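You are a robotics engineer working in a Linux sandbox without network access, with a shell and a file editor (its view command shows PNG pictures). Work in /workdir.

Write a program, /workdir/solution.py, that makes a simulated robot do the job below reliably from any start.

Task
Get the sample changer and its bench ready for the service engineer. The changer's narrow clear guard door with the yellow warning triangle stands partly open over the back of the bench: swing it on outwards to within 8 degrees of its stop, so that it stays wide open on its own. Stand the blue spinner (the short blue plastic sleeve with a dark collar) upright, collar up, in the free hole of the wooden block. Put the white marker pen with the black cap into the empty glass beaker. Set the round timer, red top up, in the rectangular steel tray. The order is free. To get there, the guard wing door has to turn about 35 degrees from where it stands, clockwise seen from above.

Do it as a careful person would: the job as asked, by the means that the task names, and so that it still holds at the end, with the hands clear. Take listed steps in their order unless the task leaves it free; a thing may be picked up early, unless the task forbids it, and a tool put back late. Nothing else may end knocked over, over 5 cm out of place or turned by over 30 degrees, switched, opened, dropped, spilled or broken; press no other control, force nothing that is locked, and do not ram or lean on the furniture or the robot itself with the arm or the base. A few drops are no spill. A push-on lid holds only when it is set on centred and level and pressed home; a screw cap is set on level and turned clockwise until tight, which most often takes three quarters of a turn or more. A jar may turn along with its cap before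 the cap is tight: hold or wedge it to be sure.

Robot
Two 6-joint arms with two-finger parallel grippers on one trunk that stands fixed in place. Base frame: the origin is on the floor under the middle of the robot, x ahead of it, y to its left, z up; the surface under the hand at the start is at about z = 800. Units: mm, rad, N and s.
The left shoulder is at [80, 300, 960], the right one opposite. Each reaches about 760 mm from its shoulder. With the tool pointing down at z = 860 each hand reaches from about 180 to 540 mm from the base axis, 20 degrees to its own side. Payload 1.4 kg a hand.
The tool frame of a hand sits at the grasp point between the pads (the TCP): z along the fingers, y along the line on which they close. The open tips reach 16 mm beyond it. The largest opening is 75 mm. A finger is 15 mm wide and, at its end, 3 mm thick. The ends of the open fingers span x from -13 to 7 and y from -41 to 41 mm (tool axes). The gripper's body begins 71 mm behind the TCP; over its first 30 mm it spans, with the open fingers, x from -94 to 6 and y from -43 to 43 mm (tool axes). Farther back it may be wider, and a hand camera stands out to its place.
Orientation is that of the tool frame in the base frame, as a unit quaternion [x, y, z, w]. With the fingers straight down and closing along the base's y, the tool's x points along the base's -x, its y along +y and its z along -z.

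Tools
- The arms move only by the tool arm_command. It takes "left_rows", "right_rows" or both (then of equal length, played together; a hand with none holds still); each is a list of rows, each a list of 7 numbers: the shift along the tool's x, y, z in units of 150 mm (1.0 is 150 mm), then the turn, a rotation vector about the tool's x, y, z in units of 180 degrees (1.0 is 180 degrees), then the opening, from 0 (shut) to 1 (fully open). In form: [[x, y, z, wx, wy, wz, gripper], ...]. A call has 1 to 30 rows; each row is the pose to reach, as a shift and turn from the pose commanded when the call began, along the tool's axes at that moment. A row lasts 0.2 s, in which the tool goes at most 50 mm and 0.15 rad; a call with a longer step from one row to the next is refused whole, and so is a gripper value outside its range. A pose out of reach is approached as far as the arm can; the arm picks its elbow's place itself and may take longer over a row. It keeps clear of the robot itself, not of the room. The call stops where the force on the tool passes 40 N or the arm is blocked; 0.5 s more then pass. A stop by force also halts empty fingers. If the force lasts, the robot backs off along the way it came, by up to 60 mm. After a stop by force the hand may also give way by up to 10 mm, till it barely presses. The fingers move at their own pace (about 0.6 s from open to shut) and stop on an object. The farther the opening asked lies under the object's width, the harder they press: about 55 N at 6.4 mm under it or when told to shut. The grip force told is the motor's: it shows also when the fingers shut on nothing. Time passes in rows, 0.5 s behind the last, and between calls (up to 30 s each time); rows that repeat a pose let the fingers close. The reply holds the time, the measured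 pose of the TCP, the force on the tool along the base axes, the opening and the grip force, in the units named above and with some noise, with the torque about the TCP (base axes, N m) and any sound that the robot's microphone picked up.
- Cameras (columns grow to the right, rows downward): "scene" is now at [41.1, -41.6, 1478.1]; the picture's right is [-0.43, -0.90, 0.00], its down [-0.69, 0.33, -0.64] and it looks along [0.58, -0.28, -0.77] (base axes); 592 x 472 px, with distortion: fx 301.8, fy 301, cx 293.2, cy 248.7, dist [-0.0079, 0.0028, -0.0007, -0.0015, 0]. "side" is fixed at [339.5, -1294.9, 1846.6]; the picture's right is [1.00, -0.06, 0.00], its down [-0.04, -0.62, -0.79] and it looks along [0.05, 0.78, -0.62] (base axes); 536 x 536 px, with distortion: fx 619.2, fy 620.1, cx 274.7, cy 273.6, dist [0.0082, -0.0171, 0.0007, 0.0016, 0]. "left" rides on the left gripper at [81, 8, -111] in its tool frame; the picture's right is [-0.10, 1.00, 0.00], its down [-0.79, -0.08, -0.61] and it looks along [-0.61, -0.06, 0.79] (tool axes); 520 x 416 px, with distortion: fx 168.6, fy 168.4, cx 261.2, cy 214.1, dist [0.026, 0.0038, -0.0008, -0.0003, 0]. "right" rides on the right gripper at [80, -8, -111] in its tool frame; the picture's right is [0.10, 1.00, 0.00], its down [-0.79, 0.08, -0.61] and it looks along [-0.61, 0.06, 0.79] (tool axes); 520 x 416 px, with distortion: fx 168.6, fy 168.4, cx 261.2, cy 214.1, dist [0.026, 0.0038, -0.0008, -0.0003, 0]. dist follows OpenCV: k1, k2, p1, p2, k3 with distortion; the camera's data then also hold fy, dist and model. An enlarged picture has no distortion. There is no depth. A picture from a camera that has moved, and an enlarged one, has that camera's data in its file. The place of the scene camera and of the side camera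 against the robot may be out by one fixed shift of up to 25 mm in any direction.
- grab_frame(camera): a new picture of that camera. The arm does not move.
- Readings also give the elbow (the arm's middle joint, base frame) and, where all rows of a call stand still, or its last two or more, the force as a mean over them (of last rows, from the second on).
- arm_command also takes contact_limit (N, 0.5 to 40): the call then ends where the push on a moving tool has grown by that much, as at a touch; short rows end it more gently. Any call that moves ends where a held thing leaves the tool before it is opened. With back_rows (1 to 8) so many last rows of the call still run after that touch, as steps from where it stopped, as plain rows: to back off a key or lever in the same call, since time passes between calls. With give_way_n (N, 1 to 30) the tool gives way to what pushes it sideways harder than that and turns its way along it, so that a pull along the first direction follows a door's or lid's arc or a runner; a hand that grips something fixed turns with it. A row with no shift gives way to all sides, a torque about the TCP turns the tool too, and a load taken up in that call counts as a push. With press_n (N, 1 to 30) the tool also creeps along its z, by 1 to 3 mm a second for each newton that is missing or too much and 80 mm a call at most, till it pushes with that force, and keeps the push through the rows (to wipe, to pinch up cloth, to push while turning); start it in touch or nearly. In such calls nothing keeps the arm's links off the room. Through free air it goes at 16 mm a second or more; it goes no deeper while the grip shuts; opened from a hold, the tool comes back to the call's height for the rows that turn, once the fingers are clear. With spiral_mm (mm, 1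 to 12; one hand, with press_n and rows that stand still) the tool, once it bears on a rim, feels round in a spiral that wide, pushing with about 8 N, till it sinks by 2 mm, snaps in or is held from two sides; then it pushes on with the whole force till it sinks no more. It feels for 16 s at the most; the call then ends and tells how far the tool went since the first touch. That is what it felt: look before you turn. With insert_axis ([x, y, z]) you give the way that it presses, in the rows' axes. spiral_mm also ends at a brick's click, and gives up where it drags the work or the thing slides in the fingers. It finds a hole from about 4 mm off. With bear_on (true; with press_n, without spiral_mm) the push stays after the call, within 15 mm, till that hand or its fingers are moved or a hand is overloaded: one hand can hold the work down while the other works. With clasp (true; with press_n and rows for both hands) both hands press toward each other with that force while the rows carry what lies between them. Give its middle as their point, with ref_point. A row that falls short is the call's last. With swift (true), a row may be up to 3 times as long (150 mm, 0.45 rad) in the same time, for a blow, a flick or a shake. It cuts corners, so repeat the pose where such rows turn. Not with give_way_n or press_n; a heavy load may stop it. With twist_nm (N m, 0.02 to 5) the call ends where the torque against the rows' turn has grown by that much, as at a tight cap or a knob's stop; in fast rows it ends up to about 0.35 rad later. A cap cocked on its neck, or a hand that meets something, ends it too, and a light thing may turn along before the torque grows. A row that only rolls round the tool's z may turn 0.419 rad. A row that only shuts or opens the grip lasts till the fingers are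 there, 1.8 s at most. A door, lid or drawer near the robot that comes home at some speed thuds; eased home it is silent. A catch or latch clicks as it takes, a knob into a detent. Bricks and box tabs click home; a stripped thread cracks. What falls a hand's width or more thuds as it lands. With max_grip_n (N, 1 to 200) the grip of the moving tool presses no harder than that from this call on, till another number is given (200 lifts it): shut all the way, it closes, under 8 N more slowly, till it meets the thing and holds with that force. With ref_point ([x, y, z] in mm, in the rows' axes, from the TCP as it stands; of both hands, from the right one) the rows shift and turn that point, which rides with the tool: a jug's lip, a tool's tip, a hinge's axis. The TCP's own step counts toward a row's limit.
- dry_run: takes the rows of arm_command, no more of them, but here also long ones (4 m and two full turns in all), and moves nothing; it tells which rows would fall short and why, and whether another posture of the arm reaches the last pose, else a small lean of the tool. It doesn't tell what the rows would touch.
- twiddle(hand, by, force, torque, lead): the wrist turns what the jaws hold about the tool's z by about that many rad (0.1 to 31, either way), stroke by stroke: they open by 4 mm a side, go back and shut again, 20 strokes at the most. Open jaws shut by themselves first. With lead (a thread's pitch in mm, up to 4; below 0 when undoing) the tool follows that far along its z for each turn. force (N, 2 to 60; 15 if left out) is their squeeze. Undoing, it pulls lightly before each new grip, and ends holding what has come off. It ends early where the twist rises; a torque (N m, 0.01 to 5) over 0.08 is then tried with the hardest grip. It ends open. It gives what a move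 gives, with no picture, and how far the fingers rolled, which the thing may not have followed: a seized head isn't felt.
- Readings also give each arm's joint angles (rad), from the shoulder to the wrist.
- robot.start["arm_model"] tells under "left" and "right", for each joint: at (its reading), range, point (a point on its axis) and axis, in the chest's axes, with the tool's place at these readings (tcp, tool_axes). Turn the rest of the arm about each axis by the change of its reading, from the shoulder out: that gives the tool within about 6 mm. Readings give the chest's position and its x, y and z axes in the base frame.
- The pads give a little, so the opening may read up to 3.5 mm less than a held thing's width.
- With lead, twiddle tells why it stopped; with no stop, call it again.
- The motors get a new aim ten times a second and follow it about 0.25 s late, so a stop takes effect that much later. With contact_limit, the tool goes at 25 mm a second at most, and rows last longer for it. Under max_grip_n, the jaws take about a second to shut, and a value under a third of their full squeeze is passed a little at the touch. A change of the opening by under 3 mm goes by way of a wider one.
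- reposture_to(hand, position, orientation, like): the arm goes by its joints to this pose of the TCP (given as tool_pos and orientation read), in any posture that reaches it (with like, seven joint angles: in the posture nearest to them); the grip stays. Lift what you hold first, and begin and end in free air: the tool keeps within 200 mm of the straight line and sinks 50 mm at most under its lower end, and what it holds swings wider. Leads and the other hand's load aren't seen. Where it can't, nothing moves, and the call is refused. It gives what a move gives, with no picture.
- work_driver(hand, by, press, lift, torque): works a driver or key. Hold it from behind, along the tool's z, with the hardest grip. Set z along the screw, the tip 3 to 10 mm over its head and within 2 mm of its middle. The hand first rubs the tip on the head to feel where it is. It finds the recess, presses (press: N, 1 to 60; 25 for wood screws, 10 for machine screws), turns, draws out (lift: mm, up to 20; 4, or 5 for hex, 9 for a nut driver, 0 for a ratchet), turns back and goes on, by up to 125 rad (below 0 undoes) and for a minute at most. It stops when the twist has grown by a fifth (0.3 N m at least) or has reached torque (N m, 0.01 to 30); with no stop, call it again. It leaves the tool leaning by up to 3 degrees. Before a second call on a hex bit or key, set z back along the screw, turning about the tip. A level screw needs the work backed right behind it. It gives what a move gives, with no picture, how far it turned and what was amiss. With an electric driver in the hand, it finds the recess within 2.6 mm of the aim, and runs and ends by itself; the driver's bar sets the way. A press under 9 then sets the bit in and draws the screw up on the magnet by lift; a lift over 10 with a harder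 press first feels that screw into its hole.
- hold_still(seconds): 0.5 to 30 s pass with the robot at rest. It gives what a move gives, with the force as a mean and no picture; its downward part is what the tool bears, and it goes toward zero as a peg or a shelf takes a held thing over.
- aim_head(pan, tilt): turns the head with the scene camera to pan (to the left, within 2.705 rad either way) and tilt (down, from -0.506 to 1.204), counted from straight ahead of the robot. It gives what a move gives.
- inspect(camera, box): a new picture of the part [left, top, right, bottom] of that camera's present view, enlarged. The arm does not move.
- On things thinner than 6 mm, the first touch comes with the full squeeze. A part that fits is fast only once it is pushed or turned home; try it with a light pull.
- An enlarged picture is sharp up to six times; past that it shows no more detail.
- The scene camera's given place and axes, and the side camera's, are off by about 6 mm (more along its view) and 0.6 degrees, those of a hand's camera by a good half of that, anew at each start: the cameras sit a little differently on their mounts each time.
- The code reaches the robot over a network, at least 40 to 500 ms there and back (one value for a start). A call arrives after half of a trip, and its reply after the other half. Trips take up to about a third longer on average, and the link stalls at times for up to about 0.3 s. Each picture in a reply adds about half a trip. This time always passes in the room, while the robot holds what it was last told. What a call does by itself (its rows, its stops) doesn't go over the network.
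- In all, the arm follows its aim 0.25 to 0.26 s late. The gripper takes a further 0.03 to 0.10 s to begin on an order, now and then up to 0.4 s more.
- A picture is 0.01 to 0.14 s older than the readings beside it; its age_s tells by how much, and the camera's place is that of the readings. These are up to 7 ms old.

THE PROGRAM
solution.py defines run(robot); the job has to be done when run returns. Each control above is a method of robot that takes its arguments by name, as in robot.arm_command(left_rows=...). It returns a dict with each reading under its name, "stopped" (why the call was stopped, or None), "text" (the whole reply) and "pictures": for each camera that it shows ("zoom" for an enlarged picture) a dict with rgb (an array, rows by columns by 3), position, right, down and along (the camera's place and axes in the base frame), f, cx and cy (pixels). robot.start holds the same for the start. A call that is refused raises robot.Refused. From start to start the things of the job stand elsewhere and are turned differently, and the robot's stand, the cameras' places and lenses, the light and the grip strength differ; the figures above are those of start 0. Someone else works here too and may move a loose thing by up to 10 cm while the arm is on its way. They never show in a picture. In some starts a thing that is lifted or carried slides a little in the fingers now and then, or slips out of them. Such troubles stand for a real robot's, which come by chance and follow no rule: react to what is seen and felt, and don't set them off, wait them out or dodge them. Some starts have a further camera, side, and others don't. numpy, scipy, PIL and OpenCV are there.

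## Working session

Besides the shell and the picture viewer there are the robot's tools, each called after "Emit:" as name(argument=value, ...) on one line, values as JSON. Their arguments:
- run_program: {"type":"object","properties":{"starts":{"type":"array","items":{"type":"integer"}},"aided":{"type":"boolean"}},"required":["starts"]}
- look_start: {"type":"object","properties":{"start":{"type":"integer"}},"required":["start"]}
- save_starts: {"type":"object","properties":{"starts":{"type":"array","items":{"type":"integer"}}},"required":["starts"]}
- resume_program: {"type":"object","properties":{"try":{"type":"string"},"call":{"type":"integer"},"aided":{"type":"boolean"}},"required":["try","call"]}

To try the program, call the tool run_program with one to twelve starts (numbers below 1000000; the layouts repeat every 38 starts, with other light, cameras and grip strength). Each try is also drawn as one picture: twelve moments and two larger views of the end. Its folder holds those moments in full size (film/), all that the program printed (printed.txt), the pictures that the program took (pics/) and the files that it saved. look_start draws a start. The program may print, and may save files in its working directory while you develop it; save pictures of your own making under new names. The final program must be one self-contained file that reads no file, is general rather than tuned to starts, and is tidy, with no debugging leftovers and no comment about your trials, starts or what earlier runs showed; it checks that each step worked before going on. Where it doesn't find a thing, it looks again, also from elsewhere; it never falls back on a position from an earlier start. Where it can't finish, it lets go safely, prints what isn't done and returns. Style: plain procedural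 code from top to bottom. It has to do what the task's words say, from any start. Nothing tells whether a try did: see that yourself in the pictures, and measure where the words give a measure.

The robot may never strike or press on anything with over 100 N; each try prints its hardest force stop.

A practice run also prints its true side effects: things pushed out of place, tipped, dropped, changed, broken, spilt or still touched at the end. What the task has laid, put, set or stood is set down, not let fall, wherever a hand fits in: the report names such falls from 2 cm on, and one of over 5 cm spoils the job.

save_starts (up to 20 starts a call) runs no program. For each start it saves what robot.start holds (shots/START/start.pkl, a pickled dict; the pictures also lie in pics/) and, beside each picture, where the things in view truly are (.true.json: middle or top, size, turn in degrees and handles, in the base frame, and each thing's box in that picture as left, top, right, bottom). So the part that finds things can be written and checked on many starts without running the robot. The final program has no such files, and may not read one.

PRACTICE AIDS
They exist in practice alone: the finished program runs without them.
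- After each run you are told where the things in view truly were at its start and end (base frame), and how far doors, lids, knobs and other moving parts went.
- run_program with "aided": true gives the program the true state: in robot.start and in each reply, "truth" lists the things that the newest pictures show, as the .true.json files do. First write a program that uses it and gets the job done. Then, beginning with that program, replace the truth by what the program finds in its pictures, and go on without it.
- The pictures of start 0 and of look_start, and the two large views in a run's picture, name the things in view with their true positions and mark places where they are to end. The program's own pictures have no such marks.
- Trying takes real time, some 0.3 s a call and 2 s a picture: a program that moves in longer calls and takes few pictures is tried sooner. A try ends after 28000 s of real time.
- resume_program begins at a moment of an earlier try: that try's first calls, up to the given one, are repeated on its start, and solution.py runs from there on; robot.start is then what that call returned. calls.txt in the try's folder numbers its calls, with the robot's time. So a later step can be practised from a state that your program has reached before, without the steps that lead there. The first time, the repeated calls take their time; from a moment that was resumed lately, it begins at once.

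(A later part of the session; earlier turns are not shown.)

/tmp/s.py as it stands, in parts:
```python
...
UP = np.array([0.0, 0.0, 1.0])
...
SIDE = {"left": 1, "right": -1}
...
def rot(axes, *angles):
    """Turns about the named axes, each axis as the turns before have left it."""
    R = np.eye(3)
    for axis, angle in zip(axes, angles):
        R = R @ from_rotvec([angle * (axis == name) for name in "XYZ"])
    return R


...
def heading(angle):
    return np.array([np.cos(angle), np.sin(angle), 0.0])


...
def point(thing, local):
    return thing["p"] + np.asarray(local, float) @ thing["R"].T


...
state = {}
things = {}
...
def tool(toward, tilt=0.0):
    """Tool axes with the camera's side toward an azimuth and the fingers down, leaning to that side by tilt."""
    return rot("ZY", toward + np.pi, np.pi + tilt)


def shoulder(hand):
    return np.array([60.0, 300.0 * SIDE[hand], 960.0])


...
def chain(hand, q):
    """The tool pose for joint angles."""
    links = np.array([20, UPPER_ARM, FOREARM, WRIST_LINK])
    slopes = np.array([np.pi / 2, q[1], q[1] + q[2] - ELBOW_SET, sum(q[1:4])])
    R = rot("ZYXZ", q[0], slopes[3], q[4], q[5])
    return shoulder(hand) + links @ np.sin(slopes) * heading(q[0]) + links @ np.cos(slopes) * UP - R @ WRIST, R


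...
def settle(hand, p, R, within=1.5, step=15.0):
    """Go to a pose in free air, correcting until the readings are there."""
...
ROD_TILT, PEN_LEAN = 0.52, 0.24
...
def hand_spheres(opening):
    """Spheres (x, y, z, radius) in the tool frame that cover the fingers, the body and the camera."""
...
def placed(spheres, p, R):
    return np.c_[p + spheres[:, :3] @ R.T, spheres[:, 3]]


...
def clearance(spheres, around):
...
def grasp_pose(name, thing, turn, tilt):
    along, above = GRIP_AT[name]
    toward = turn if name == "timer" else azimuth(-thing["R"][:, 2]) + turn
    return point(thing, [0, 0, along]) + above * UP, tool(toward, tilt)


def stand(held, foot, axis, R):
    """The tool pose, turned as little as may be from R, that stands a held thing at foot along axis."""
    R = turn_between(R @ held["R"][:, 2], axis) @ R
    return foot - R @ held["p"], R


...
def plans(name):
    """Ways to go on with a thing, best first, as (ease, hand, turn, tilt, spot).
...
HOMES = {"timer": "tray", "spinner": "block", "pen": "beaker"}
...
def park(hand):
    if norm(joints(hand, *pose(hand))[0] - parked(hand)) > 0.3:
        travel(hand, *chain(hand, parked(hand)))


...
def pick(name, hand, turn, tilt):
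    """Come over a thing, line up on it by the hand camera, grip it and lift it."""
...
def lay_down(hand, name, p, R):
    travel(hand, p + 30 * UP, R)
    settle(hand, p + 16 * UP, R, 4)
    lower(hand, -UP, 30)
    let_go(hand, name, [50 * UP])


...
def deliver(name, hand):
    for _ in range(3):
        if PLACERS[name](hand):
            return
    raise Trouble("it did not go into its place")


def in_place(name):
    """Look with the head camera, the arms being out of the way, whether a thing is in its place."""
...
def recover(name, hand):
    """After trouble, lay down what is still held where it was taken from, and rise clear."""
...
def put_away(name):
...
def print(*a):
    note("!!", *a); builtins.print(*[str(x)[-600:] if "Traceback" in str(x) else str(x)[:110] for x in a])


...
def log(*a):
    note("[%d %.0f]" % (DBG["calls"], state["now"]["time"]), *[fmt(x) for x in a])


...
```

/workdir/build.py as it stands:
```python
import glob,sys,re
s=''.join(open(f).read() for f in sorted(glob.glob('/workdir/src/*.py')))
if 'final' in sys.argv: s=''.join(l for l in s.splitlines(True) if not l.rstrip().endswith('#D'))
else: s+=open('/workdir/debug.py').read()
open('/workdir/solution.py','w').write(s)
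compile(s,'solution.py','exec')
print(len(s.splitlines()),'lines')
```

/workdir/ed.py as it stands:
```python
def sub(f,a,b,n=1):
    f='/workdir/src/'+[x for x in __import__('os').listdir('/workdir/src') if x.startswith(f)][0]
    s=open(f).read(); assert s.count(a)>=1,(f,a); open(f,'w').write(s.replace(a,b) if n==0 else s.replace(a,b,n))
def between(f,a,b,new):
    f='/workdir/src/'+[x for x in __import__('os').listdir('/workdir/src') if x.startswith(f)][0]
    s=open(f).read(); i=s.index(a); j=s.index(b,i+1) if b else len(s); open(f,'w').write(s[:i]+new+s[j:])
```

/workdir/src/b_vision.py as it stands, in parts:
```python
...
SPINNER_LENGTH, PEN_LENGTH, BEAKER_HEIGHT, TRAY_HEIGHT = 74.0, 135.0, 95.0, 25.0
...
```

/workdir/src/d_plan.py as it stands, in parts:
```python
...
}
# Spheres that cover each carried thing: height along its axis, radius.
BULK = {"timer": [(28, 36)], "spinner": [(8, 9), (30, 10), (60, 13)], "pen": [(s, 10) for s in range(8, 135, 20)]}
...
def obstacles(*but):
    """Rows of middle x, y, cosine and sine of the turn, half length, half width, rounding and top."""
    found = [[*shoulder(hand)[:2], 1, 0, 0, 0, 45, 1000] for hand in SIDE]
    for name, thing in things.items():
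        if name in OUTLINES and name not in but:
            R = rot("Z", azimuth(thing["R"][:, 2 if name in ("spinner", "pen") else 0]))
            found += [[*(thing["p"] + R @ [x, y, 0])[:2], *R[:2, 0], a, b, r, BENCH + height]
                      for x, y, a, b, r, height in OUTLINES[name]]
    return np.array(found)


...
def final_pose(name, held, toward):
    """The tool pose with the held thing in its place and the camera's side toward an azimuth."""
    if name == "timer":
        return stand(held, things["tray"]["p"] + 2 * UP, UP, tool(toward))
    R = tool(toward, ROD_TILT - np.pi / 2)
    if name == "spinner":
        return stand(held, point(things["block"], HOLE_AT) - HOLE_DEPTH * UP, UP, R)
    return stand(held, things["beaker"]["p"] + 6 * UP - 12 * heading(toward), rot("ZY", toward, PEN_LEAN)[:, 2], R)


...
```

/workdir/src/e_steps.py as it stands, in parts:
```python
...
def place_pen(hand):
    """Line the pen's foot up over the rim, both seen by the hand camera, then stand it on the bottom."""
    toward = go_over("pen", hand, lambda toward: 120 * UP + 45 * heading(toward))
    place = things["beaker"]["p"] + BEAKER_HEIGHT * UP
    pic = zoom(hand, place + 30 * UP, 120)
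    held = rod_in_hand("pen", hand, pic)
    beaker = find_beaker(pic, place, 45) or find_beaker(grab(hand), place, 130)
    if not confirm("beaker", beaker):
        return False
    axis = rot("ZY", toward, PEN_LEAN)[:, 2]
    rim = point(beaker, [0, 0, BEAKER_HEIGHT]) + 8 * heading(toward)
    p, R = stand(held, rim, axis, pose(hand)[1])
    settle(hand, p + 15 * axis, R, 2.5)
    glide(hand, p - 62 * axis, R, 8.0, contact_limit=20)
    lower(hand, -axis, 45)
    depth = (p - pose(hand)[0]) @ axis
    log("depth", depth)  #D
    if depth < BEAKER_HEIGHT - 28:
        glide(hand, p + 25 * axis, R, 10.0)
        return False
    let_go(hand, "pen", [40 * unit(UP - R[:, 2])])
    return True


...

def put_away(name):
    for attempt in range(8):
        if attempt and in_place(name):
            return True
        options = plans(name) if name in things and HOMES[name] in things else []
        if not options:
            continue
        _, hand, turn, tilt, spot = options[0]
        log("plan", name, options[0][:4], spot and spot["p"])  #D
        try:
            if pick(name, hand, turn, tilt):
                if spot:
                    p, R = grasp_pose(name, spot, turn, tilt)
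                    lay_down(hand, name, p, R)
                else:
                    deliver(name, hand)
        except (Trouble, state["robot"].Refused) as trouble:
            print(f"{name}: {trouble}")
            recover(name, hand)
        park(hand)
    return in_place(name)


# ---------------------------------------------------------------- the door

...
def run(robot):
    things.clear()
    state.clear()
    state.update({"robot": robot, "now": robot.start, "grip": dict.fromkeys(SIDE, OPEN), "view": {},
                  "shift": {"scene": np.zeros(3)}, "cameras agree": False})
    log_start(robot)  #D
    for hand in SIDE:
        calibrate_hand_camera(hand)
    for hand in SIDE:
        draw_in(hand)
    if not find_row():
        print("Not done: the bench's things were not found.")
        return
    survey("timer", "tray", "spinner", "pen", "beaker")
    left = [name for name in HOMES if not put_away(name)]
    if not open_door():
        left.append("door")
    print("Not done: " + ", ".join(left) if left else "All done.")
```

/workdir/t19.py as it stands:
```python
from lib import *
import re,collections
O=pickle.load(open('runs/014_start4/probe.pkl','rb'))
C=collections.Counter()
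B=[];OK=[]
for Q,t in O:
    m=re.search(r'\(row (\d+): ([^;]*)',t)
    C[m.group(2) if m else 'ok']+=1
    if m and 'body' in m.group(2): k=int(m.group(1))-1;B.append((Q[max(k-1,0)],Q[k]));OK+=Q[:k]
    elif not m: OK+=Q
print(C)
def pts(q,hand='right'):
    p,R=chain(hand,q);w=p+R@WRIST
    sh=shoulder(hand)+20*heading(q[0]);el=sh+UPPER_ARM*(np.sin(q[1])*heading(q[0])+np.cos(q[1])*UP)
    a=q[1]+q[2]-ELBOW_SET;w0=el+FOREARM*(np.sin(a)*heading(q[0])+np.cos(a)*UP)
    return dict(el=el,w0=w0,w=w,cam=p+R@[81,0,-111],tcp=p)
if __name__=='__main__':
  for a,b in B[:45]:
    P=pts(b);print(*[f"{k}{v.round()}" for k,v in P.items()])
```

```bash
cd /workdir; cat > t20.py <<'E'
from t19 import *
from scipy.optimize import minimize,least_squares
BB=[(a,b) for a,b in B if pts(b)['el'][0]>-100]
def arr(Q): P=[chain('right',q) for q in Q];return np.array([p for p,R in P]),np.array([R for p,R in P])
PM=arr([(a+b)/2 for a,b in BB]);PA=arr(OK[::3])
def dist(P,x,all=False):
    X0,Z0=x[:2];S=x[2:].reshape(-1,4);S=np.r_[S,S*[1,-1,1,1]]
    c=P[0][:,None]+np.einsum('nij,kj->nki',P[1],S[:,:3])
    dx,dz=c[...,0]-X0,c[...,2]-Z0
    d=(np.hypot(np.maximum(dx,0),np.maximum(dz,0))+np.minimum(np.maximum(dx,dz),0)-S[:,3])
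    return d if all else d.min(1)
rng=np.random.default_rng(0);best=None
for i in range(16):
    x0=np.array([150,800, -80,40,-70,35, 88,0,-128,55, -10,40,0,25, -60,50,-30,30, 0,50,-50,30.])+rng.normal(0,14,22)
    r=least_squares(lambda x:np.r_[dist(PM,x),np.minimum(dist(PA,x),0),0.01*(x-x0)],x0,loss='soft_l1',f_scale=3)
    if best is None or r.cost<best.cost: best=r
x=best.x;print(x,best.cost);d=dist(PM,x);print(np.percentile(d,[1,5,25,50,75,95,99]),np.percentile(dist(PA,x),[0,0.1,1]),np.bincount(dist(PM,x,1).argmin(1)%5))
for k in np.where(abs(d)>9)[0][:12]: print(round(d[k]),*[f"{k}{v.round()}" for k,v in pts(BB[k][1]).items()])
print(dist((np.array([[278,161,849.]]),tool(np.radians(2),.52)[None]),x,1))
E
python3 t20.py; python3 - <<'E'
import cv2
im=cv2.imread('/workdir/runs/014_start4/film.png');print(im.shape)
h,w=im.shape[:2];cv2.imwrite('/workdir/v/m.png',im[h//2:])
E
```

```text
Counter({'ok': 446, "the arm would meet the robot's body": 251, 'the arm would meet the other arm': 3})
[ 186.   896.   -81.7   44.8  -71.4  -12.2   48.1    0.  -127.8    2.9   -1.    33.5    2.6  -14.9  -56.2   37.4  -37.1  -19.5   -9.1   42.9  -47.8  -13.1] 5037.012380083331
[-32.1  -7.4  -1.8   0.5   3.5  27.7  65.3] [-51.3 -28.    2. ] [ 35  37 114  21  41]
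-17 el[  85. -343. 1222.] w0[ 166. -482. 1027.] w[ 167. -484.  953.] cam[ 278. -405.  962.] tcp[ 268. -426.  826.]
-16 el[  72. -325. 1224.] w0[ 149. -486. 1046.] w[ 146. -479.  973.] cam[ 101. -502.  846.] tcp[ 217. -433.  823.]
10 el[ 105. -182. 1201.] w0[ 187.   31. 1094.] w[ 189.   37. 1020.] cam[234. -76. 957.] tcp[209.   8. 851.]
11 el[  62. -278. 1224.] w0[  82.  -77. 1072.] w[  86.  -42. 1007.] cam[ 69. -49. 872.] tcp[202. -13. 883.]
13 el[ -41. -394. 1172.] w0[ 142. -223. 1139.] w[ 148. -217. 1065.] cam[ 197. -330. 1004.] tcp[ 178. -245.  898.]
52 el[  48. -358. 1212.] w0[  97. -122. 1138.] w[  93. -145. 1068.] cam[ 157. -266. 1072.] tcp[ 151. -240.  937.]
43 el[  11. -191. 1184.] w0[ 113. -419. 1153.] w[ 112. -416. 1079.] cam[ 198. -312. 1056.] tcp[ 173. -358.  929.]
19 el[ -12. -241. 1198.] w0[ 178. -397. 1144.] w[ 196. -411. 1073.] cam[ 126. -336.  982.] tcp[ 202. -417.  901.]
47 el[ -95. -348. 1151.] w0[ 146. -274. 1145.] w[ 157. -270. 1072.] cam[ 178. -405. 1066.] tcp[ 203. -367.  937.]
29 el[  -3. -303. 1211.] w0[ 238. -290. 1138.] w[ 241. -290. 1064.] cam[ 122. -320. 1004.] tcp[ 205. -300.  896.]
-9 el[  45. -272. 1219.] w0[ 153. -469. 1103.] w[ 154. -470. 1029.] cam[ 190. -345.  987.] tcp[ 192. -417.  870.]
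10 el[ 134. -122. 1160.] w0[ 222.   89. 1054.] w[234. 119. 987.] cam[182. 106. 861.] tcp[315. 128. 836.]
[[ -0.6 109.5 108.5  45.6  75.   -3.7 109.5 106.1  43.   72. ]]
(1000, 1280, 3)
```

View /workdir/v/m.png

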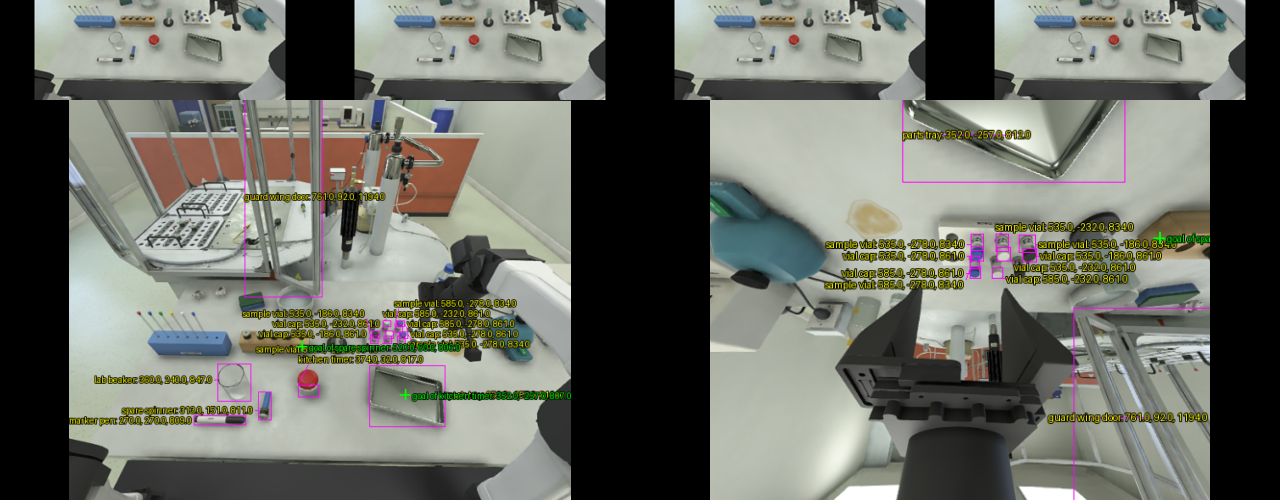

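```bash
cd /workdir; cat > t20.py <<'E'
from t19 import *
BB=[(a,b) for a,b in B if pts(b)['el'][0]>-100]
S=hand_spheres(75)
PM=[placed(S,*chain('right',(a+b)/2)) for a,b in BB]
for X,Y,r,Z,sr,sz in ((150,400,20,880,45,1000),(150,380,20,875,60,1000),(155,380,10,875,60,1020),(160,380,10,870,70,1020),(165,380,0,875,75,1000)):
    A=np.array([[0,0,1,0,X,Y,r,Z],[60,-300,1,0,0,0,sr,sz]])
    d=np.array([clearance(s,A) for s in PM]);print(X,Y,r,Z,sr,sz,np.percentile(d,[1,10,25,50,75,90,95,99]),clearance(placed(hand_spheres(44),np.array([278,161,849.]),tool(np.radians(2),.52)),A))
E
python3 t20.py; cat t14.py
```

```text
Counter({'ok': 446, "the arm would meet the robot's body": 251, 'the arm would meet the other arm': 3})
150 400 20 880 45 1000 [-38.9 -34.9 -16.7 -13.7 -11.2  -5.7   3.   13.7] -10.282987044349056
150 380 20 875 60 1000 [-37.9 -30.3 -15.7 -12.4  -9.7  -3.8   2.8  19.5] -10.282987044349056
155 380 10 875 60 1020 [-33.9 -30.  -10.   -8.8  -6.2  -2.1   6.2  26.6] -5.282987044349056
160 380 10 870 70 1020 [-37.9 -27.4 -10.  -10.   -8.9  -4.    7.5  23.6] -8.69502873923102
165 380 0 875 75 1000 [-37.5 -30.3 -12.9   0.    0.    0.    9.9  28.9] 0.0
import glob,pickle,time,sys
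log=lambda *a:None
for f in sorted(glob.glob('/workdir/src/[a-d]_*.py')): exec(open(f).read())
np.set_printoptions(precision=0,suppress=True,linewidth=200)
L=pickle.load(open('layouts.pkl','rb'))
def setup(d):
    things.clear();o=np.array([d['piv'][0]-816,d['piv'][1],0])
    things['block']={'p':np.array([520,-50,800.])+o,'R':rot('Z',-np.pi/2)};things['row']=dict(things['block'])
    things['spinner']={'p':np.array([350,-49,808.])+o,'R':lying(np.pi,.09)}
    things['pen']={'p':np.array([270,137.5,809.])+o,'R':lying(-np.pi/2)}
    things['beaker']={'p':on_bench(d['beaker']),'R':np.eye(3)};things['timer']={'p':on_bench(d['timer']),'R':np.eye(3)}
    things['tray']={'p':on_bench(d['tray']),'R':rot('Z',np.radians(d['trayyaw']))}
def show(n,P):
    if not P: return n[:3]+' NONE'
    e,h,turn,tilt,spot=P[0];s='%s %.2f %s t%.0f/%.0f'%(n[:3],e,h[0],np.degrees(turn),np.degrees(tilt))
    if spot: s+=' ->%s az%.0f'%((point(spot,[0,0,GRIP_AT[n][0]])-point(things[n],[0,0,GRIP_AT[n][0]]))[:2],np.degrees(azimuth(-spot['R'][:,2])));things[n]=spot;s+=' then '+show(n,plans(n))
    else:
        pl=placings(n,h,relative(things[n],*grasp_pose(n,things[n],turn,tilt)))[0];s+=' pl %.2f@%.0f'%(pl[0],np.degrees(wrap(pl[1]-np.pi)))
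    return s
if __name__=='__main__':
  for d in L:
    setup(d);t0=time.time();s=''
    for n in('timer','spinner','pen'):
        s+=' | '+show(n,plans(n))
        if n=='timer': things[n]=dict(things['tray'])
        else: things.pop(n)
    print('%2d'%d['i'],s,'%.1fs'%(time.time()-t0))
```

```bash
cd /workdir; python3 - <<'E'
from ed import *
sub('d','''    found = [[*shoulder(hand)[:2], 1, 0, 0, 0, 45, 1000] for hand in SIDE]
''','''    found = list(OWN_BODY)
''')
sub('d','''# Spheres that cover each carried''','''OWN_BODY = [(0, 0, 1, 0, 155, 380, 10, 875), (60, 300, 1, 0, 0, 0, 55, 1000), (60, -300, 1, 0, 0, 0, 55, 1000)]
# Spheres that cover each carried''')
sub('d','''    return stand(held, things["beaker"]["p"] + 6 * UP - 12 * heading(toward), rot("ZY", toward, PEN_LEAN)[:, 2], R)''',
'''    return stand(held, things["beaker"]["p"] + 6 * UP + 12 * heading(toward), rot("ZY", toward, -PEN_LEAN)[:, 2], R)''')
E
python3 t14.py | sed 's/ t0\/30//g; s/  */ /g' | cut -c1-200
```

```text
 0 | tim 0.84 r t165/0 pl 0.92@22 | spi 0.55 r t180/0 ->[-12. -50.] az100 then spi 1.16 r pl 1.16@38 | pen 0.67 r t180/-17 ->[40. 0.] az130 then pen 1.18 r pl 1.18@83 0.6s
 1 | tim 1.09 r t240/-17 pl 1.18@-60 | spi 0.53 r t180/-17 ->[-12. -50.] az-40 then spi 1.16 r pl 1.16@38 | pen 0.65 r t180/-17 ->[ 0. 50.] az50 then pen 1.15 l pl 1.18@0 0.5s
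 2 | tim 1.08 r t270/-17 pl 1.17@38 | spi 0.58 l t180/0 ->[68. 0.] az20 then spi 1.06 l pl 1.07@15 | pen 1.12 l pl 1.18@30 0.4s
 3 | tim 1.09 r t120/-17 pl 1.18@-68 | spi 0.21 r t180/-17 ->[ 28. -50.] az-40 then spi 0.57 r pl 1.16@38 | pen 0.63 r t180/-17 ->[ 0. -110.] az110 then pen 1.16 r pl 1.18@75 0.5s
 4 | tim 1.09 r t180/-17 pl 1.18@-15 | spi 0.14 l t180/-17 ->[ 28. -50.] az-0 then spi 0.65 l t180/0 ->[ 40. -50.] az-20 then spi 1.15 r pl 1.16@38 | pen 0.86 l pl 1.18@22 0.5s
 5 | tim 0.98 r t105/0 pl 0.98@8 | spi 0.57 l t180/0 ->[ 68. -50.] az20 then spi 1.07 l pl 1.07@15 | pen 1.12 l pl 1.18@15 0.4s
 6 | tim 1.07 r t270/-17 pl 1.18@8 | spi 0.38 r t180/0 ->[ 68. -50.] az-40 then spi 0.82 r pl 1.16@30 | pen 0.65 l t0/-17 ->[ 40. -50.] az130 then pen 1.17 r pl 1.18@75 0.6s
 7 | tim 1.08 r t180/-17 pl 1.17@45 | spi 0.59 l t180/0 ->[28. 0.] az60 then spi 1.16 l pl 1.16@22 | pen 1.16 l pl 1.18@38 0.4s
 8 | tim 1.09 r t120/-17 pl 1.18@-15 | spi 0.21 r t180/-17 ->[28. -0.] az-60 then spi 0.69 r pl 1.16@38 | pen 0.64 l t0/-17 ->[ 40. -50.] az130 then pen 1.15 r pl 1.18@75 0.6s
 9 | tim 1.09 r t120/-17 pl 1.18@45 | spi 0.55 r t180/0 ->[-12. -50.] az100 then spi 1.11 r pl 1.16@38 | pen 0.63 r t180/-17 ->[80. -0.] az30 then pen 1.17 l pl 1.18@22 0.6s
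10 | tim 1.08 r t135/-17 pl 1.17@15 | spi 0.55 r t180/0 ->[-12. -50.] az100 then spi 1.13 r pl 1.16@38 | pen 0.66 l t0/-17 ->[40. 0.] az130 then pen 1.18 r pl 1.18@52 0.7s
11 | tim 1.08 r t165/-17 pl 1.17@-75 | spi 0.47 l t180/0 ->[ 68. -50.] az-20 then spi 1.00 r pl 1.16@38 | pen 1.16 l pl 1.18@30 0.3s
12 | tim 1.07 r t270/-17 pl 1.17@-98 | spi 0.55 r t180/0 ->[-12. -50.] az100 then spi 1.13 r pl 1.16@38 | pen 0.66 r t180/-17 ->[ 40. -50.] az130 then pen 1.18 r pl 1.18@75 0.6s
13 | tim 1.08 r t120/-17 pl 1.17@-22 | spi 0.58 r t180/-17 ->[-12. -50.] az-40 then spi 1.16 r pl 1.16@38 | pen 0.65 r t180/-17 ->[0. 0.] az50 then pen 1.12 l pl 1.18@-15 0.6s
14 | tim 0.96 r t90/0 pl 0.96@-22 | spi 0.55 r t180/0 ->[-12. -50.] az100 then spi 1.13 r pl 1.16@38 | pen 0.63 r t180/-17 ->[80. -0.] az30 then pen 1.17 l pl 1.18@15 0.7s
15 | tim 1.09 r t120/-17 pl 1.18@-60 | spi 0.47 r t180/-17 ->[-12. -50.] az-40 then spi 1.16 r pl 1.16@38 | pen 0.22 l t0/17 ->[ 0. 50.] az50 then pen 1.13 l pl 1.18@0 0.5s
16 | tim 1.08 r t225/-17 pl 1.17@8 | spi 0.58 l t180/0 ->[68. 0.] az20 then spi 1.06 l pl 1.07@15 | pen 1.12 l pl 1.18@15 0.4s
17 | tim 0.97 r t135/0 pl 0.97@30 | spi 0.55 r t180/0 ->[-12. -50.] az100 then spi 1.13 r pl 1.16@38 | pen 0.64 r t180/-17 ->[80. 50.] az50 then pen 1.17 l pl 1.18@-52 0.5s
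18 | tim 0.96 r t165/0 pl 0.96@8 | spi 0.55 r t180/0 ->[-12. -50.] az100 then spi 1.13 r pl 1.16@38 | pen 0.63 r t180/-17 ->[80. -0.] az30 then pen 1.17 l pl 1.18@22 0.6s
19 | tim 0.98 r t165/0 pl 0.98@-82 | spi 0.57 l t180/0 ->[ 68. -50.] az20 then spi 1.07 l pl 1.07@15 | pen 1.12 l pl 1.18@15 0.4s
20 | tim 1.07 r t270/-17 pl 1.17@-8 | spi 0.52 l t180/0 ->[28. 0.] az60 then spi 0.95 l pl 0.95@15 | pen 1.16 l pl 1.18@38 0.3s
21 | tim 0.91 r t165/0 pl 0.91@-68 | spi 0.55 r t180/0 ->[-12. -50.] az100 then spi 1.13 r pl 1.16@38 | pen 0.66 l t0/-17 ->[40. 0.] az130 then pen 1.17 r pl 1.18@68 0.6s
22 | tim 1.09 r t150/-17 pl 1.18@-68 | spi 0.25 l t180/-17 ->[28. 0.] az-0 then spi 0.48 r pl 1.16@38 | pen 1.16 l pl 1.18@22 0.3s
23 | tim 1.09 r t105/-17 pl 1.18@22 | spi 0.58 r t180/-17 ->[-12. -50.] az-40 then spi 1.16 r pl 1.16@38 | pen 0.64 r t180/-17 ->[ 0. -50.] az110 then pen 1.12 r pl 1.12@45 0.5s
24 | tim 1.09 r t120/-17 pl 1.18@-45 | spi 0.58 r t180/-17 ->[-12. -50.] az-40 then spi 1.16 r pl 1.16@38 | pen 0.65 r t180/-17 ->[0. 0.] az50 then pen 1.12 l pl 1.18@-22 0.5s
25 | tim 1.09 r t240/-17 pl 1.18@0 | spi 0.58 r t180/-17 ->[-12. -50.] az-40 then spi 1.14 r pl 1.16@38 | pen 0.67 l t0/-17 ->[0. 0.] az110 then pen 1.13 r pl 1.18@45 0.6s
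26 | tim 1.08 r t195/-17 pl 1.17@-22 | spi 0.59 l t180/0 ->[28. 0.] az60 then spi 1.16 l pl 1.16@22 | pen 1.16 l pl 1.18@30 0.4s
27 | tim 1.09 r t165/-17 pl 1.18@68 | spi 0.21 l t180/-17 ->[ 28. -50.] az40 then spi 0.70 l pl 1.16@22 | pen 1.16 l pl 1.18@22 0.3s
28 | tim 1.05 r t120/-17 pl 1.14@-60 | spi 0.58 l t180/0 ->[68. 0.] az20 then spi 1.06 l pl 1.07@15 | pen 1.12 l pl 1.18@38 0.4s
29 | tim 1.09 r t120/-17 pl 1.18@38 | spi 0.58 r t180/-17 ->[-12. -50.] az-40 then spi 1.14 r pl 1.16@38 | pen 0.67 r t180/-17 ->[0. 0.] az110 then pen 1.13 r pl 1.14@52 0.6s
30 | tim 1.08 r t135/-17 pl 1.17@-30 | spi 0.55 r t180/0 ->[-12. -50.] az100 then spi 1.13 r pl 1.16@38 | pen 0.66 l t0/-17 ->[ 40. -50.] az130 then pen 1.18 r pl 1.18@75 0.6s
31 | tim 0.92 r t150/0 pl 0.92@-15 | spi 0.17 r t180/-17 ->[ 28. -50.] az-40 then spi 0.55 r pl 1.16@38 | pen 0.86 l pl 1.18@8 0.4s
32 | tim 1.08 r t105/-17 pl 1.17@0 | spi 0.58 r t180/-17 ->[-12. -50.] az-40 then spi 1.14 r pl 1.16@38 | pen 0.66 r t180/-17 ->[ 0. -50.] az110 then pen 1.17 r pl 1.18@68 0.5s
33 | tim 1.07 r t240/-17 pl 1.16@-105 | spi 0.58 r t180/-17 ->[-12. -50.] az-40 then spi 1.16 r pl 1.16@38 | pen 0.65 r t180/-17 ->[0. 0.] az50 then pen 1.12 l pl 1.18@30 0.5s
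34 | tim 1.08 r t120/-17 pl 1.17@0 | spi 0.21 r t180/-17 ->[ 28. -50.] az-40 then spi 0.57 r pl 1.16@38 | pen 0.63 r t180/-17 ->[40. 50.] az70 then pen 1.12 l pl 1.18@-8 0.6s
35 | tim 1.08 r t135/-17 pl 1.17@15 | spi 0.55 r t180/0 ->[-12. -50.] az100 then spi 1.13 r pl 1.16@38 | pen 0.63 r t180/-17 ->[80. -0.] az30 then pen 1.17 l pl 1.18@22 0.6s
36 | tim 1.08 r t135/-17 pl 1.17@-52 | spi 0.55 r t180/0 ->[-12. -50.] az100 then spi 1.13 r pl 1.16@38 | pen 0.65 l t0/0 ->[40. 0.] az130 then pen 1.18 r pl 1.18@60 0.6s
37 | tim 0.70 r t135/0 pl 0.70@0 | spi 0.58 l t180/0 ->[68. 0.] az20 then spi 1.06 l pl 1.07@15 | pen 1.12 l pl 1.18@22 0.4s
```

```bash
cd /workdir; python3 - <<'E'
from ed import *
sub('e','120 * UP + 45 * heading(toward)','120 * UP + 70 * heading(toward)')
sub('e','''    axis = rot("ZY", toward, PEN_LEAN)[:, 2]
    rim = point(beaker, [0, 0, BEAKER_HEIGHT]) + 8 * heading(toward)
''','''    axis = rot("ZY", toward, -PEN_LEAN)[:, 2]
    rim = point(beaker, [0, 0, BEAKER_HEIGHT]) - 9 * heading(toward)
''')
sub('e','''    settle(hand, p + 15 * axis, R, 2.5)
''','''    settle(hand, p + 22 * axis, R, 2.5)
''')
between('e','def put_away','# ---------------------------------------------------------------- the door','''def handle(name, hand, turn, tilt, spot):
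    """Take a thing to its place, or to the spot from where that is easier, and draw the arm in again."""
    try:
        if pick(name, hand, turn, tilt):
            if spot:
                lay_down(hand, name, *grasp_pose(name, spot, turn, tilt))
            else:
                deliver(name, hand)
    except (Trouble, state["robot"].Refused) as trouble:
        print(f"{name}: {trouble}")
        state["setbacks"].append((name, hand, turn, tilt))
        recover(name, hand)
    park(hand)


def put_things_away():
    """Go on with whatever is easiest until all is in place. Gives the names of the things that are not."""
    for _ in range(16):
        left = [name for name in HOMES if not in_place(name)]
        if not left:
            return []
        options = [(score - 0.2 * state["setbacks"].count((name, *plan[:3])), name, *plan)
                   for name in left if name in things and HOMES[name] in things for score, *plan in plans(name)]
        if options:
            log("plan", max(options, key=lambda option: option[0]))  #D
            handle(*max(options, key=lambda option: option[0])[1:])
    return [name for name in HOMES if not in_place(name)]


''')
sub('e','''    left = [name for name in HOMES if not put_away(name)]
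''','''    left = put_things_away()
''')
sub('e','''"cameras agree": False})''','''"cameras agree": False, "setbacks": []})''')
E
python3 build.py
```

```text
1347 lines
```

Emit:
run_program(starts=[7], aided=true)

```text
start 7: the program ran to its end; ended at 566 s after 581 calls; force stops 0; side effects: none; picture: runs/015_start7/film.png
truly, at the start (base frame, mm): guard wing door middle [761.0, 92.0, 1194.0], turned to 65.0 degrees (shut 0.0, open 100.0); spare spinner middle [313.0, 151.0, 811.0], turned -90.0 degrees; free spinner block hole top [520.0, 60.0, 806.0], turned -90.0 degrees; marker pen middle [270.0, 270.0, 809.0], turned -90.0 degrees; lab beaker middle [414.0, 306.0, 847.0], turned 75.0 degrees; kitchen timer middle [336.0, 22.0, 817.0], turned 27.0 degrees; parts tray middle [373.0, -228.0, 812.0], turned 132.0 degrees; vial cap middle [535.0, -278.0, 861.0], turned -90.0 degrees; sample vial middle [535.0, -278.0, 834.0], turned -90.0 degrees; vial cap middle [535.0, -232.0, 861.0], turned -90.0 degrees; sample vial middle [535.0, -232.0, 834.0], turned -90.0 degrees; vial cap middle [535.0, -186.0, 861.0], turned -90.0 degrees; vial rack middle [560.0, -255.0, 812.0], turned -90.0 degrees; sample vial middle [535.0, -186.0, 834.0], turned -90.0 degrees; vial cap middle [585.0, -278.0, 861.0], turned -90.0 degrees; sample vial middle [585.0, -278.0, 834.0], turned -90.0 degrees
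truly, at the end (base frame, mm): guard wing door middle [712.0, 138.0, 1194.0], turned to 97.3 degrees (shut 0.0, open 100.0); spare spinner middle [530.0, 59.0, 843.0], turned 135.0 degrees; free spinner block hole top [529.0, 59.0, 806.0], turned -88.0 degrees; marker pen middle [420.0, 321.0, 870.0], turned 61.0 degrees; lab beaker middle [416.0, 307.0, 847.0], turned 75.0 degrees; kitchen timer middle [371.0, -227.0, 821.0], turned 72.0 degrees; parts tray middle [373.0, -228.0, 812.0], turned 132.0 degrees
truly, parts that move: guard wing door turns from 0 (shut) to 100 (open) degrees: 65 at the start, 65 to 97.3 on the way, 97.3 at the end; dial turns from 0 (shut) to 355 (open) degrees: 0 at the start, 0 to 0.2 on the way, 0.2 at the end; top bench drawer slides from 0 (shut) to 380 (open) mm: 0 at the start, 0 to 0 on the way, 0 at the end; rubber mixer cup slides from 0 (shut) to 4 (open) mm: -0 at the start, -0 to -0 on the way, -0 at the end; mixer switch turns from -12 (shut) to 12 (open) degrees: -12 at the start, -12 to -12 on the way, -12 at the end; lock key slides from 0 (shut) to 3 (open) mm: -0 at the start, -0 to -0 on the way, -0 at the end; console power switch turns from -12 (shut) to 12 (open) degrees: 12 at the start, 12 to 12 on the way, 12 at the end; tune key slides from 0 (shut) to 3 (open) mm: -0 at the start, -0 to -0 on the way, -0 at the end
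spinner: it did not go into its place
Not done: spinner
```

```bash
cd /workdir; ./L 15 7 | grep -v "seen \|near \|mount" | cut -c1-190 | head -120
```

```text
[11 18] row {p [524.5 154.3 800. ] x [ -0.4 -57.3  -0. ] z [ 0.  -0.  57.3] s 0.87}
[27 18] plan (1.08 timer right 3.14 -0.30 None)
[32 37] far timer {p [332.6  16.3 805.3] x [57.2  2.  -1.9] z [ 1.9  0.9 57.3] s 1.00} shift [ -5.2 -10.2   0. ]
[39 44] grasp timer [333.1  20.6 827.6] truth (336.00 22.00 817.00)
[42 48] placing 1.17 45.00
[47 52] confirm tray ([-2.  2.  0.] [ 0.   0.  57.3] 0.72)
[65 72] plan (0.64 pen left 3.14 0.30 {p [269.7 443.1 809. ] x [  0.    0.  -57.3] z [ -0.2 -57.3  -0. ] s 0.82})
[69 81] far pen {p [274.1 336.3 806.3] x [  0.1   1.8 -57.3] z [ -2.4 -57.2  -1.8] s 0.93} shift [-1.7  3.4 -0. ]
[77 89] grasp pen [270.  220.3 816.9] truth (270.00 270.00 809.00)
[96 106] plan (1.18 pen left 0.00 0.52 None)
[101 120] far pen {p [271.2 449.7 814.3] x [  0.4   1.6 -57.3] z [ -0.  -57.3  -1.6] s 0.92} shift [-1.2  4.2  0. ]
[109 128] grasp pen [274.2 331.9 820.2] truth (270.00 379.00 809.00)
[111 131] placing 1.18 45.00
[116 139] in hand pen (([96.9  2.  63.6] [-61.9  -0.2 -28.1] 0.97) ([90.   0.2 73.7] [-55.    0.8 -35. ] 0.31) ([106.4   0.6  44.6] [-74.2   0.5 -15.8] 0.41))
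[116 139] confirm beaker ([-3.6  6.  -2. ] [ 1.2 -2.4 57.2] 0.63)
[121 152] depth 92.77
[133 161] plan (0.65 spinner left 3.14 0.00 {p [341.5 212.  808. ] x [ -2.7  -4.4 -57.1] z [-29.6 -48.8   5.2] s 0.78})
[138 172] far spinner {p [352.1 150.4 800.5] x [ -5.3   0.3 -57.1] z [-57.    3.3   5.3] s 0.75} shift [ 5.8  0.3 -0. ]
[143 176] grasp spinner [284.3 154.5 822.5] truth (313.00 151.00 811.00)
[164 200] plan (1.16 spinner left 0.00 0.52 None)
[171 216] far spinner {p [346.  216.8 803.4] x [ -2.7  -4.2 -57.1] z [-31.7 -47.5   5. ] s 1.00} shift [-0.9  3.7 -0. ]
[178 223] grasp spinner [310.4 156.7 820.2] truth (323.00 180.00 812.00)
[181 227] placing 1.16 22.50
[187 236] confirm block ([-1.9  4.4  1.6] [ 1.8 -2.1 57.2] 0.87)
[188 236] in hand spinner (([51.7 -0.6 44.1] [-54.8   0.5 -35.2] 1.00) ([50.8 -0.7 46.5] [-47.6   1.1 -42.3] 0.97) ([52.4 -0.3 40.8] [-57.7   0.4 -32.3] 0.87))
[188 236] hole [518.3  67.7 855.3] 0.90 gap [ 2.8  4.1 50.3] [-2.8 -3.4]
[188 236] truth spinner [ -1.  -2. 139.] 4 136.00 (908.00 983.00)
[190 238] in hand spinner (([50.8 -0.5 44.5] [-51.8   0.9 -38.2] 0.98) ([50.2 -0.6 45.9] [-48.2   1.2 -41.8] 0.97) ([51.4 -0.4 42.8] [-56.8   0.4 -33.2] 0.97))
[190 238] hole [519.   66.2 855.5] 1.00 gap [-4.2 -0.8 12.9] [ 1.2 -2.4]
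[190 238] truth spinner [ -5.   2. 102.] 1 136.00 (871.00 946.00)
[192 240] in hand spinner (([50.7 -0.6 45. ] [-51.    1.1 -38.9] 0.98) ([50.2 -0.7 46.3] [-48.    1.3 -42. ] 0.98) ([51.4 -0.4 43.3] [-57.    0.6 -33. ] 0.98))
[192 240] hole [518.9  66.4 856. ] 1.00 gap [ 0.5  3.  13.8] [ 0.4 -1.5]
[192 240] truth spinner [  0.  -2. 103.] 3 136.00 (872.00 947.00)
[194 241] in hand spinner (([51.3 -0.7 45.3] [-52.    0.7 -38. ] 1.02) ([50.8 -0.9 46.5] [-48.7   1.  -41.3] 0.95) ([51.9 -0.6 44.1] [-55.8   0.3 -34.2] 1.00))
[194 241] hole [519.2  65.9 855.5] 0.90 gap [-1.3 -2.4  9.1] [0.1 1. ]
[194 241] truth spinner [-4.  0. 99.] 4 136.00 (866.00 943.00)
[196 242] in hand spinner (([50.9 -0.2 44.9] [-51.5   0.8 -38.5] 1.00) ([50.4 -0.3 46.1] [-48.1   1.  -41.9] 0.95) ([52.  -0.1 42.2] [-59.2   0.2 -30.8] 1.00))
[196 242] hole [519.1  66.2 856. ] 1.00 gap [0.5 0.  9.7] [-0.3  0.3]
[196 242] truth spinner [-2. -1. 99.] 4 136.00 (867.00 943.00)
[197 248] depth 4.13
[199 252] placing 1.15 30.00
[204 254] confirm block ([-2.3  1.4  2.4] [ 2.  -1.9 57.2] 0.88)
[205 254] in hand spinner (([50.1  0.3 44.6] [-51.2   0.5 -38.8] 0.98) ([49.6  0.1 45.9] [-47.5   0.8 -42.5] 0.97) ([50.6  0.4 42.9] [-55.    0.2 -35. ] 0.92))
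[205 254] hole [518.3  65.1 856.6] 1.00 gap [-1.4  0.8 52. ] [-2.6 -3. ]
[205 254] truth spinner [ -4.   2. 142.] 5 143.00 (910.00 986.00)
[207 256] in hand spinner (([50.7  0.2 45. ] [-50.5   0.5 -39.5] 0.98) ([50.2  0.1 46.4] [-47.1   0.7 -42.8] 0.97) ([51.4  0.3 43.2] [-55.1   0.3 -34.9] 0.93))
[207 256] hole [519.1  63.7 856.5] 1.00 gap [-2.  -1.2 18.5] [ 0.1 -0.7]
[207 256] truth spinner [ -4.   1. 109.] 4 143.00 (876.00 953.00)
[209 258] in hand spinner (([50.9 -0.3 44.2] [-51.7   0.5 -38.3] 1.02) ([50.3 -0.4 45.9] [-48.1   0.7 -41.9] 0.95) ([51.9 -0.2 42.1] [-59.   0. -31.] 1.00))
[209 258] hole [520.1  64.3 856.7] 1.00 gap [-0.7 -0.5 11.4] [-0.1  1.1]
[209 258] truth spinner [ -3.  -1. 101.] 5 143.00 (869.00 945.00)
[210 264] depth 3.75
[212 267] placing 1.15 30.00
[217 269] confirm block ([-0.1  2.5  2.9] [ 1.9 -1.8 57.2] 0.88)
[218 269] in hand spinner (([51.   0.2 44.6] [-51.    0.4 -39. ] 0.98) ([50.5  0.2 45.7] [-47.4   0.5 -42.6] 0.95) ([51.5  0.4 42.9] [-54.8   0.1 -35.2] 0.93))
[218 269] hole [521.6  66.1 857. ] 1.00 gap [-1.1 -2.2 37.5] [-1.1 -2.2]
[218 269] truth spinner [ -6.   1. 128.] 4 143.00 (896.00 971.00)
[220 271] in hand spinner (([50.9  0.5 44.9] [-50.4   0.5 -39.6] 1.02) ([50.4  0.5 46.1] [-47.    0.6 -42.9] 0.97) ([51.9  0.6 43.1] [-56.3   0.2 -33.7] 0.93))
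[220 271] hole [521.7  66.1 856.4] 1.00 gap [ 0.2 -0.3 29.7] [-0.1 -1.7]
[220 271] truth spinner [ -4.  -1. 120.] 4 143.00 (888.00 964.00)
[222 273] in hand spinner (([50.7 -0.  44.4] [-51.3   0.4 -38.7] 1.00) ([50.2 -0.1 45.8] [-47.8   0.5 -42.2] 0.95) ([51.9  0.1 41.6] [-60.1  -0.  -29.9] 0.93))
[222 273] hole [522.6  65.8 856.2] 1.00 gap [ 0.1 -1.7 16.4] [-0.3  0.6]
[222 273] truth spinner [ -4.   0. 106.] 5 143.00 (874.00 950.00)
[224 274] in hand spinner (([51.   0.1 44.2] [-52.4   0.2 -37.6] 1.02) ([50.5  0.  45.6] [-49.1   0.3 -40.9] 0.97) ([51.6  0.2 42.8] [-56.   -0.1 -34. ] 1.00))
[224 274] hole [522.7  64.9 856.4] 0.75 gap [ 0.2 -0.8  6.8] [-0.8  1.4]
[224 274] truth spinner [-3.  0. 97.] 5 143.00 (864.00 941.00)
[225 280] depth 3.64
!! spinner: it did not go into its place
[247 312] plan (0.96 spinner left 0.00 0.52 None)
[253 328] far spinner {p [349.6 217.5 803.2] x [ -3.   -4.  -57.1] z [-36.  -44.3   5. ] s 1.00} shift [ 0.7  0.3 -0. ]
[261 336] grasp spinner [307.1 161.4 819.1] truth (324.00 182.00 812.00)
[263 338] placing 1.16 22.50
[269 348] confirm block ([-2.8  3.9  2.2] [ 1.7 -2.1 57.2] 0.86)
[270 348] in hand spinner (([51.9  0.9 43.8] [-55.3  -0.3 -34.7] 1.05) ([51.1  0.8 45.6] [-48.3   0.4 -41.7] 0.97) ([52.6  1.  41.7] [-60.   -0.5 -29.9] 1.00))
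[270 348] hole [524.3  66.8 855.9] 1.00 gap [ 1.   5.1 44.9] [-2.3 -2.8]
[270 348] truth spinner [  0.   0. 134.] 3 127.00 (903.00 978.00)
[272 350] in hand spinner (([51.2  0.5 44.2] [-52.2   0.1 -37.8] 1.02) ([50.7  0.4 45.3] [-49.1   0.4 -40.9] 0.97) ([52.4  0.7 41.5] [-57.8  -0.4 -32.2] 0.90))
[272 350] hole [524.6  64.8 855.4] 1.00 gap [-6.2 -0.1 17.5] [ 1.3 -2.8]
[272 350] truth spinner [ -4.   5. 107.] 1 128.00 (876.00 950.00)
[274 351] in hand spinner (([50.8  0.6 44.7] [-53.8   0.  -36.2] 1.03) ([50.2  0.5 46.2] [-50.1   0.2 -39.9] 0.98) ([51.5  0.8 42.8] [-59.2  -0.4 -30.8] 1.00))
[274 351] hole [525.7  65.4 855.6] 1.00 gap [-1.  -1.7 11.1] [0.1 1.5]
[274 351] truth spinner [ -3.   0. 100.] 4 127.00 (868.00 944.00)
[276 352] in hand spinner (([51.3  0.8 44.9] [-52.6  -0.1 -37.4] 1.02) ([51.   0.7 45.9] [-50.1   0.1 -39.9] 0.97) ([51.9  0.9 43.4] [-57.   -0.4 -33. ] 1.00))
[276 352] hole [525.3  63.9 855.8] 0.82 gap [-0.5  1.2  6. ] [ 0.2 -0.5]
[276 352] truth spinner [ 0.  0. 95.] 3 127.00 (863.00 939.00)
[278 353] in hand spinner (([51.3  0.8 44.3] [-53.   -0.1 -37. ] 1.02) ([50.9  0.7 45.6] [-49.9   0.1 -40.1] 0.97) ([52.   0.9 42.4] [-57.9  -0.5 -32.1] 0.98))
[278 353] hole [524.6  63.8 856. ] 1.00 gap [-1.9 -0.7 10.5] [0.3 0.4]
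[278 353] truth spinner [ -2.   1. 100.] 4 128.00 (868.00 944.00)
[280 354] in hand spinner (([51.4  0.8 44. ] [-53.6   0.1 -36.4] 1.02) ([50.9  0.7 45.7] [-49.5   0.3 -40.5] 0.95) ([52.2  1.  42. ] [-58.9  -0.4 -31.1] 1.00))
[280 354] hole [524.3  63.6 856. ] 1.00 gap [-0.2  1.  11.3] [-0.3  0.5]
[280 354] truth spinner [ -1.   0. 101.] 3 128.00 (869.00 945.00)
[281 361] depth 3.66
[283 364] placing 1.14 30.00
[288 366] confirm block ([-2.3  1.   2.1] [ 1.8 -1.9 57.2] 0.88)
[289 366] in hand spinner (([51.6  0.8 43.7] [-54.5  -0.1 -35.5] 1.03) ([51.1  0.7 45.4] [-50.8   0.1 -39.2] 0.97) ([52.1  0.9 42.4] [-58.1  -0.4 -31.9] 1.00))
[289 366] hole [525.6  64.2 856.1] 0.93 gap [-0.8  1.5 53. ] [-3.3 -1.9]
[289 366] truth spinner [ -3.   2. 143.] 4 134.00 (911.00 987.00)
[291 368] in hand spinner (([51.7  0.8 44.1] [-53.5  -0.2 -36.5] 1.03) ([51.   0.7 45.9] [-49.2  -0.  -40.8] 0.97) ([52.4  0.9 42.3] [-59.5  -0.5 -30.5] 1.00))
[291 368] hole [526.9  62.8 855.6] 1.00 gap [-2.6 -3.8 18.4] [ 0.3 -0.4]
[291 368] truth spinner [ -6.   1. 107.] 2 135.00 (876.00 951.00)
[293 370] in hand spinner (([51.3  0.6 44.2] [-52.8  -0.2 -37.2] 1.03) ([50.7  0.5 45.6] [-48.9   0.1 -41.1] 0.97) ([52.3  0.7 41.8] [-59.8  -0.5 -30.2] 1.00))
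[293 370] hole [528.3  64.1 856. ] 1.00 gap [-1.  -2.3  9.6] [ 0.8 -0.6]
[293 370] truth spinner [-4. -1. 99.] 3 135.00 (867.00 942.00)
[295 371] in hand spinner (([51.1  0.4 43.6] [-53.2   0.1 -36.8] 1.03) ([50.4  0.3 45.6] [-48.7   0.3 -41.3] 0.95) ([51.8  0.5 42. ] [-58.6  -0.2 -31.4] 1.00))
[295 371] hole [528.8  65.4 856.2] 1.00 gap [ 4.2  1.1 12.4] [-0.3 -0.5]
[295 371] truth spinner [ -1.  -5. 101.] 3 134.00 (870.00 945.00)
[297 372] in hand spinner (([51.3  0.5 44.7] [-52.4  -0.  -37.6] 1.02) ([50.8  0.5 45.9] [-49.1   0.2 -40.9] 0.97) ([52.2  0.7 42.3] [-59.1  -0.4 -30.9] 1.00))
[297 372] hole [528.4  65.3 856.1] 1.00 gap [-0.   2.6 11.3] [ 0.2 -0.6]
[297 372] truth spinner [  0.  -1. 101.] 3 135.00 (869.00 944.00)
[299 373] in hand spinner (([51.2  1.  44.2] [-53.4  -0.2 -36.6] 1.05) ([50.5  0.9 46.1] [-48.9   0.  -41.1] 0.95) ([51.8  1.1 42.8] [-57.9  -0.5 -32.1] 1.00))
[299 373] hole [528.5  65.2 855.8] 1.00 gap [-1.6 -0.7  9.8] [0.1 1. ]
[299 373] truth spinner [-2.  0. 99.] 4 135.00 (867.00 943.00)
[301 375] in hand spinner (([53.   2.6 46.1] [-53.2  -0.4 -36.8] 1.03) ([52.5  2.5 47.5] [-49.7  -0.2 -40.3] 0.93) ([53.6  2.6 44.5] [-57.3  -0.6 -32.7] 1.00))
[301 375] hole [527.8  63.5 856.7] 0.70 gap [-1.3 -0.4  3.8] [0.1 0.5]
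[301 375] truth spinner [-2.  0. 93.] 4 135.00 (861.00 937.00)
[302 381] depth 55.41
[566 525] door {p [818.5 206.    0. ] x [-30.4 -48.6   0. ] z [ 0.   0.  57.3] s 0.84}
[566 525] door 24.00 0.24
        ["stopped in row 9 (right hand): the force on the tool changed by as much as was asked; the commanded pose now lies on the row's line, as far along as the tool got"]
[581 566] door {p [818.5 209.    0. ] x [-51.5 -25.1   0. ] z [ 0.   0.  57.3] s 0.86} 32.00
```

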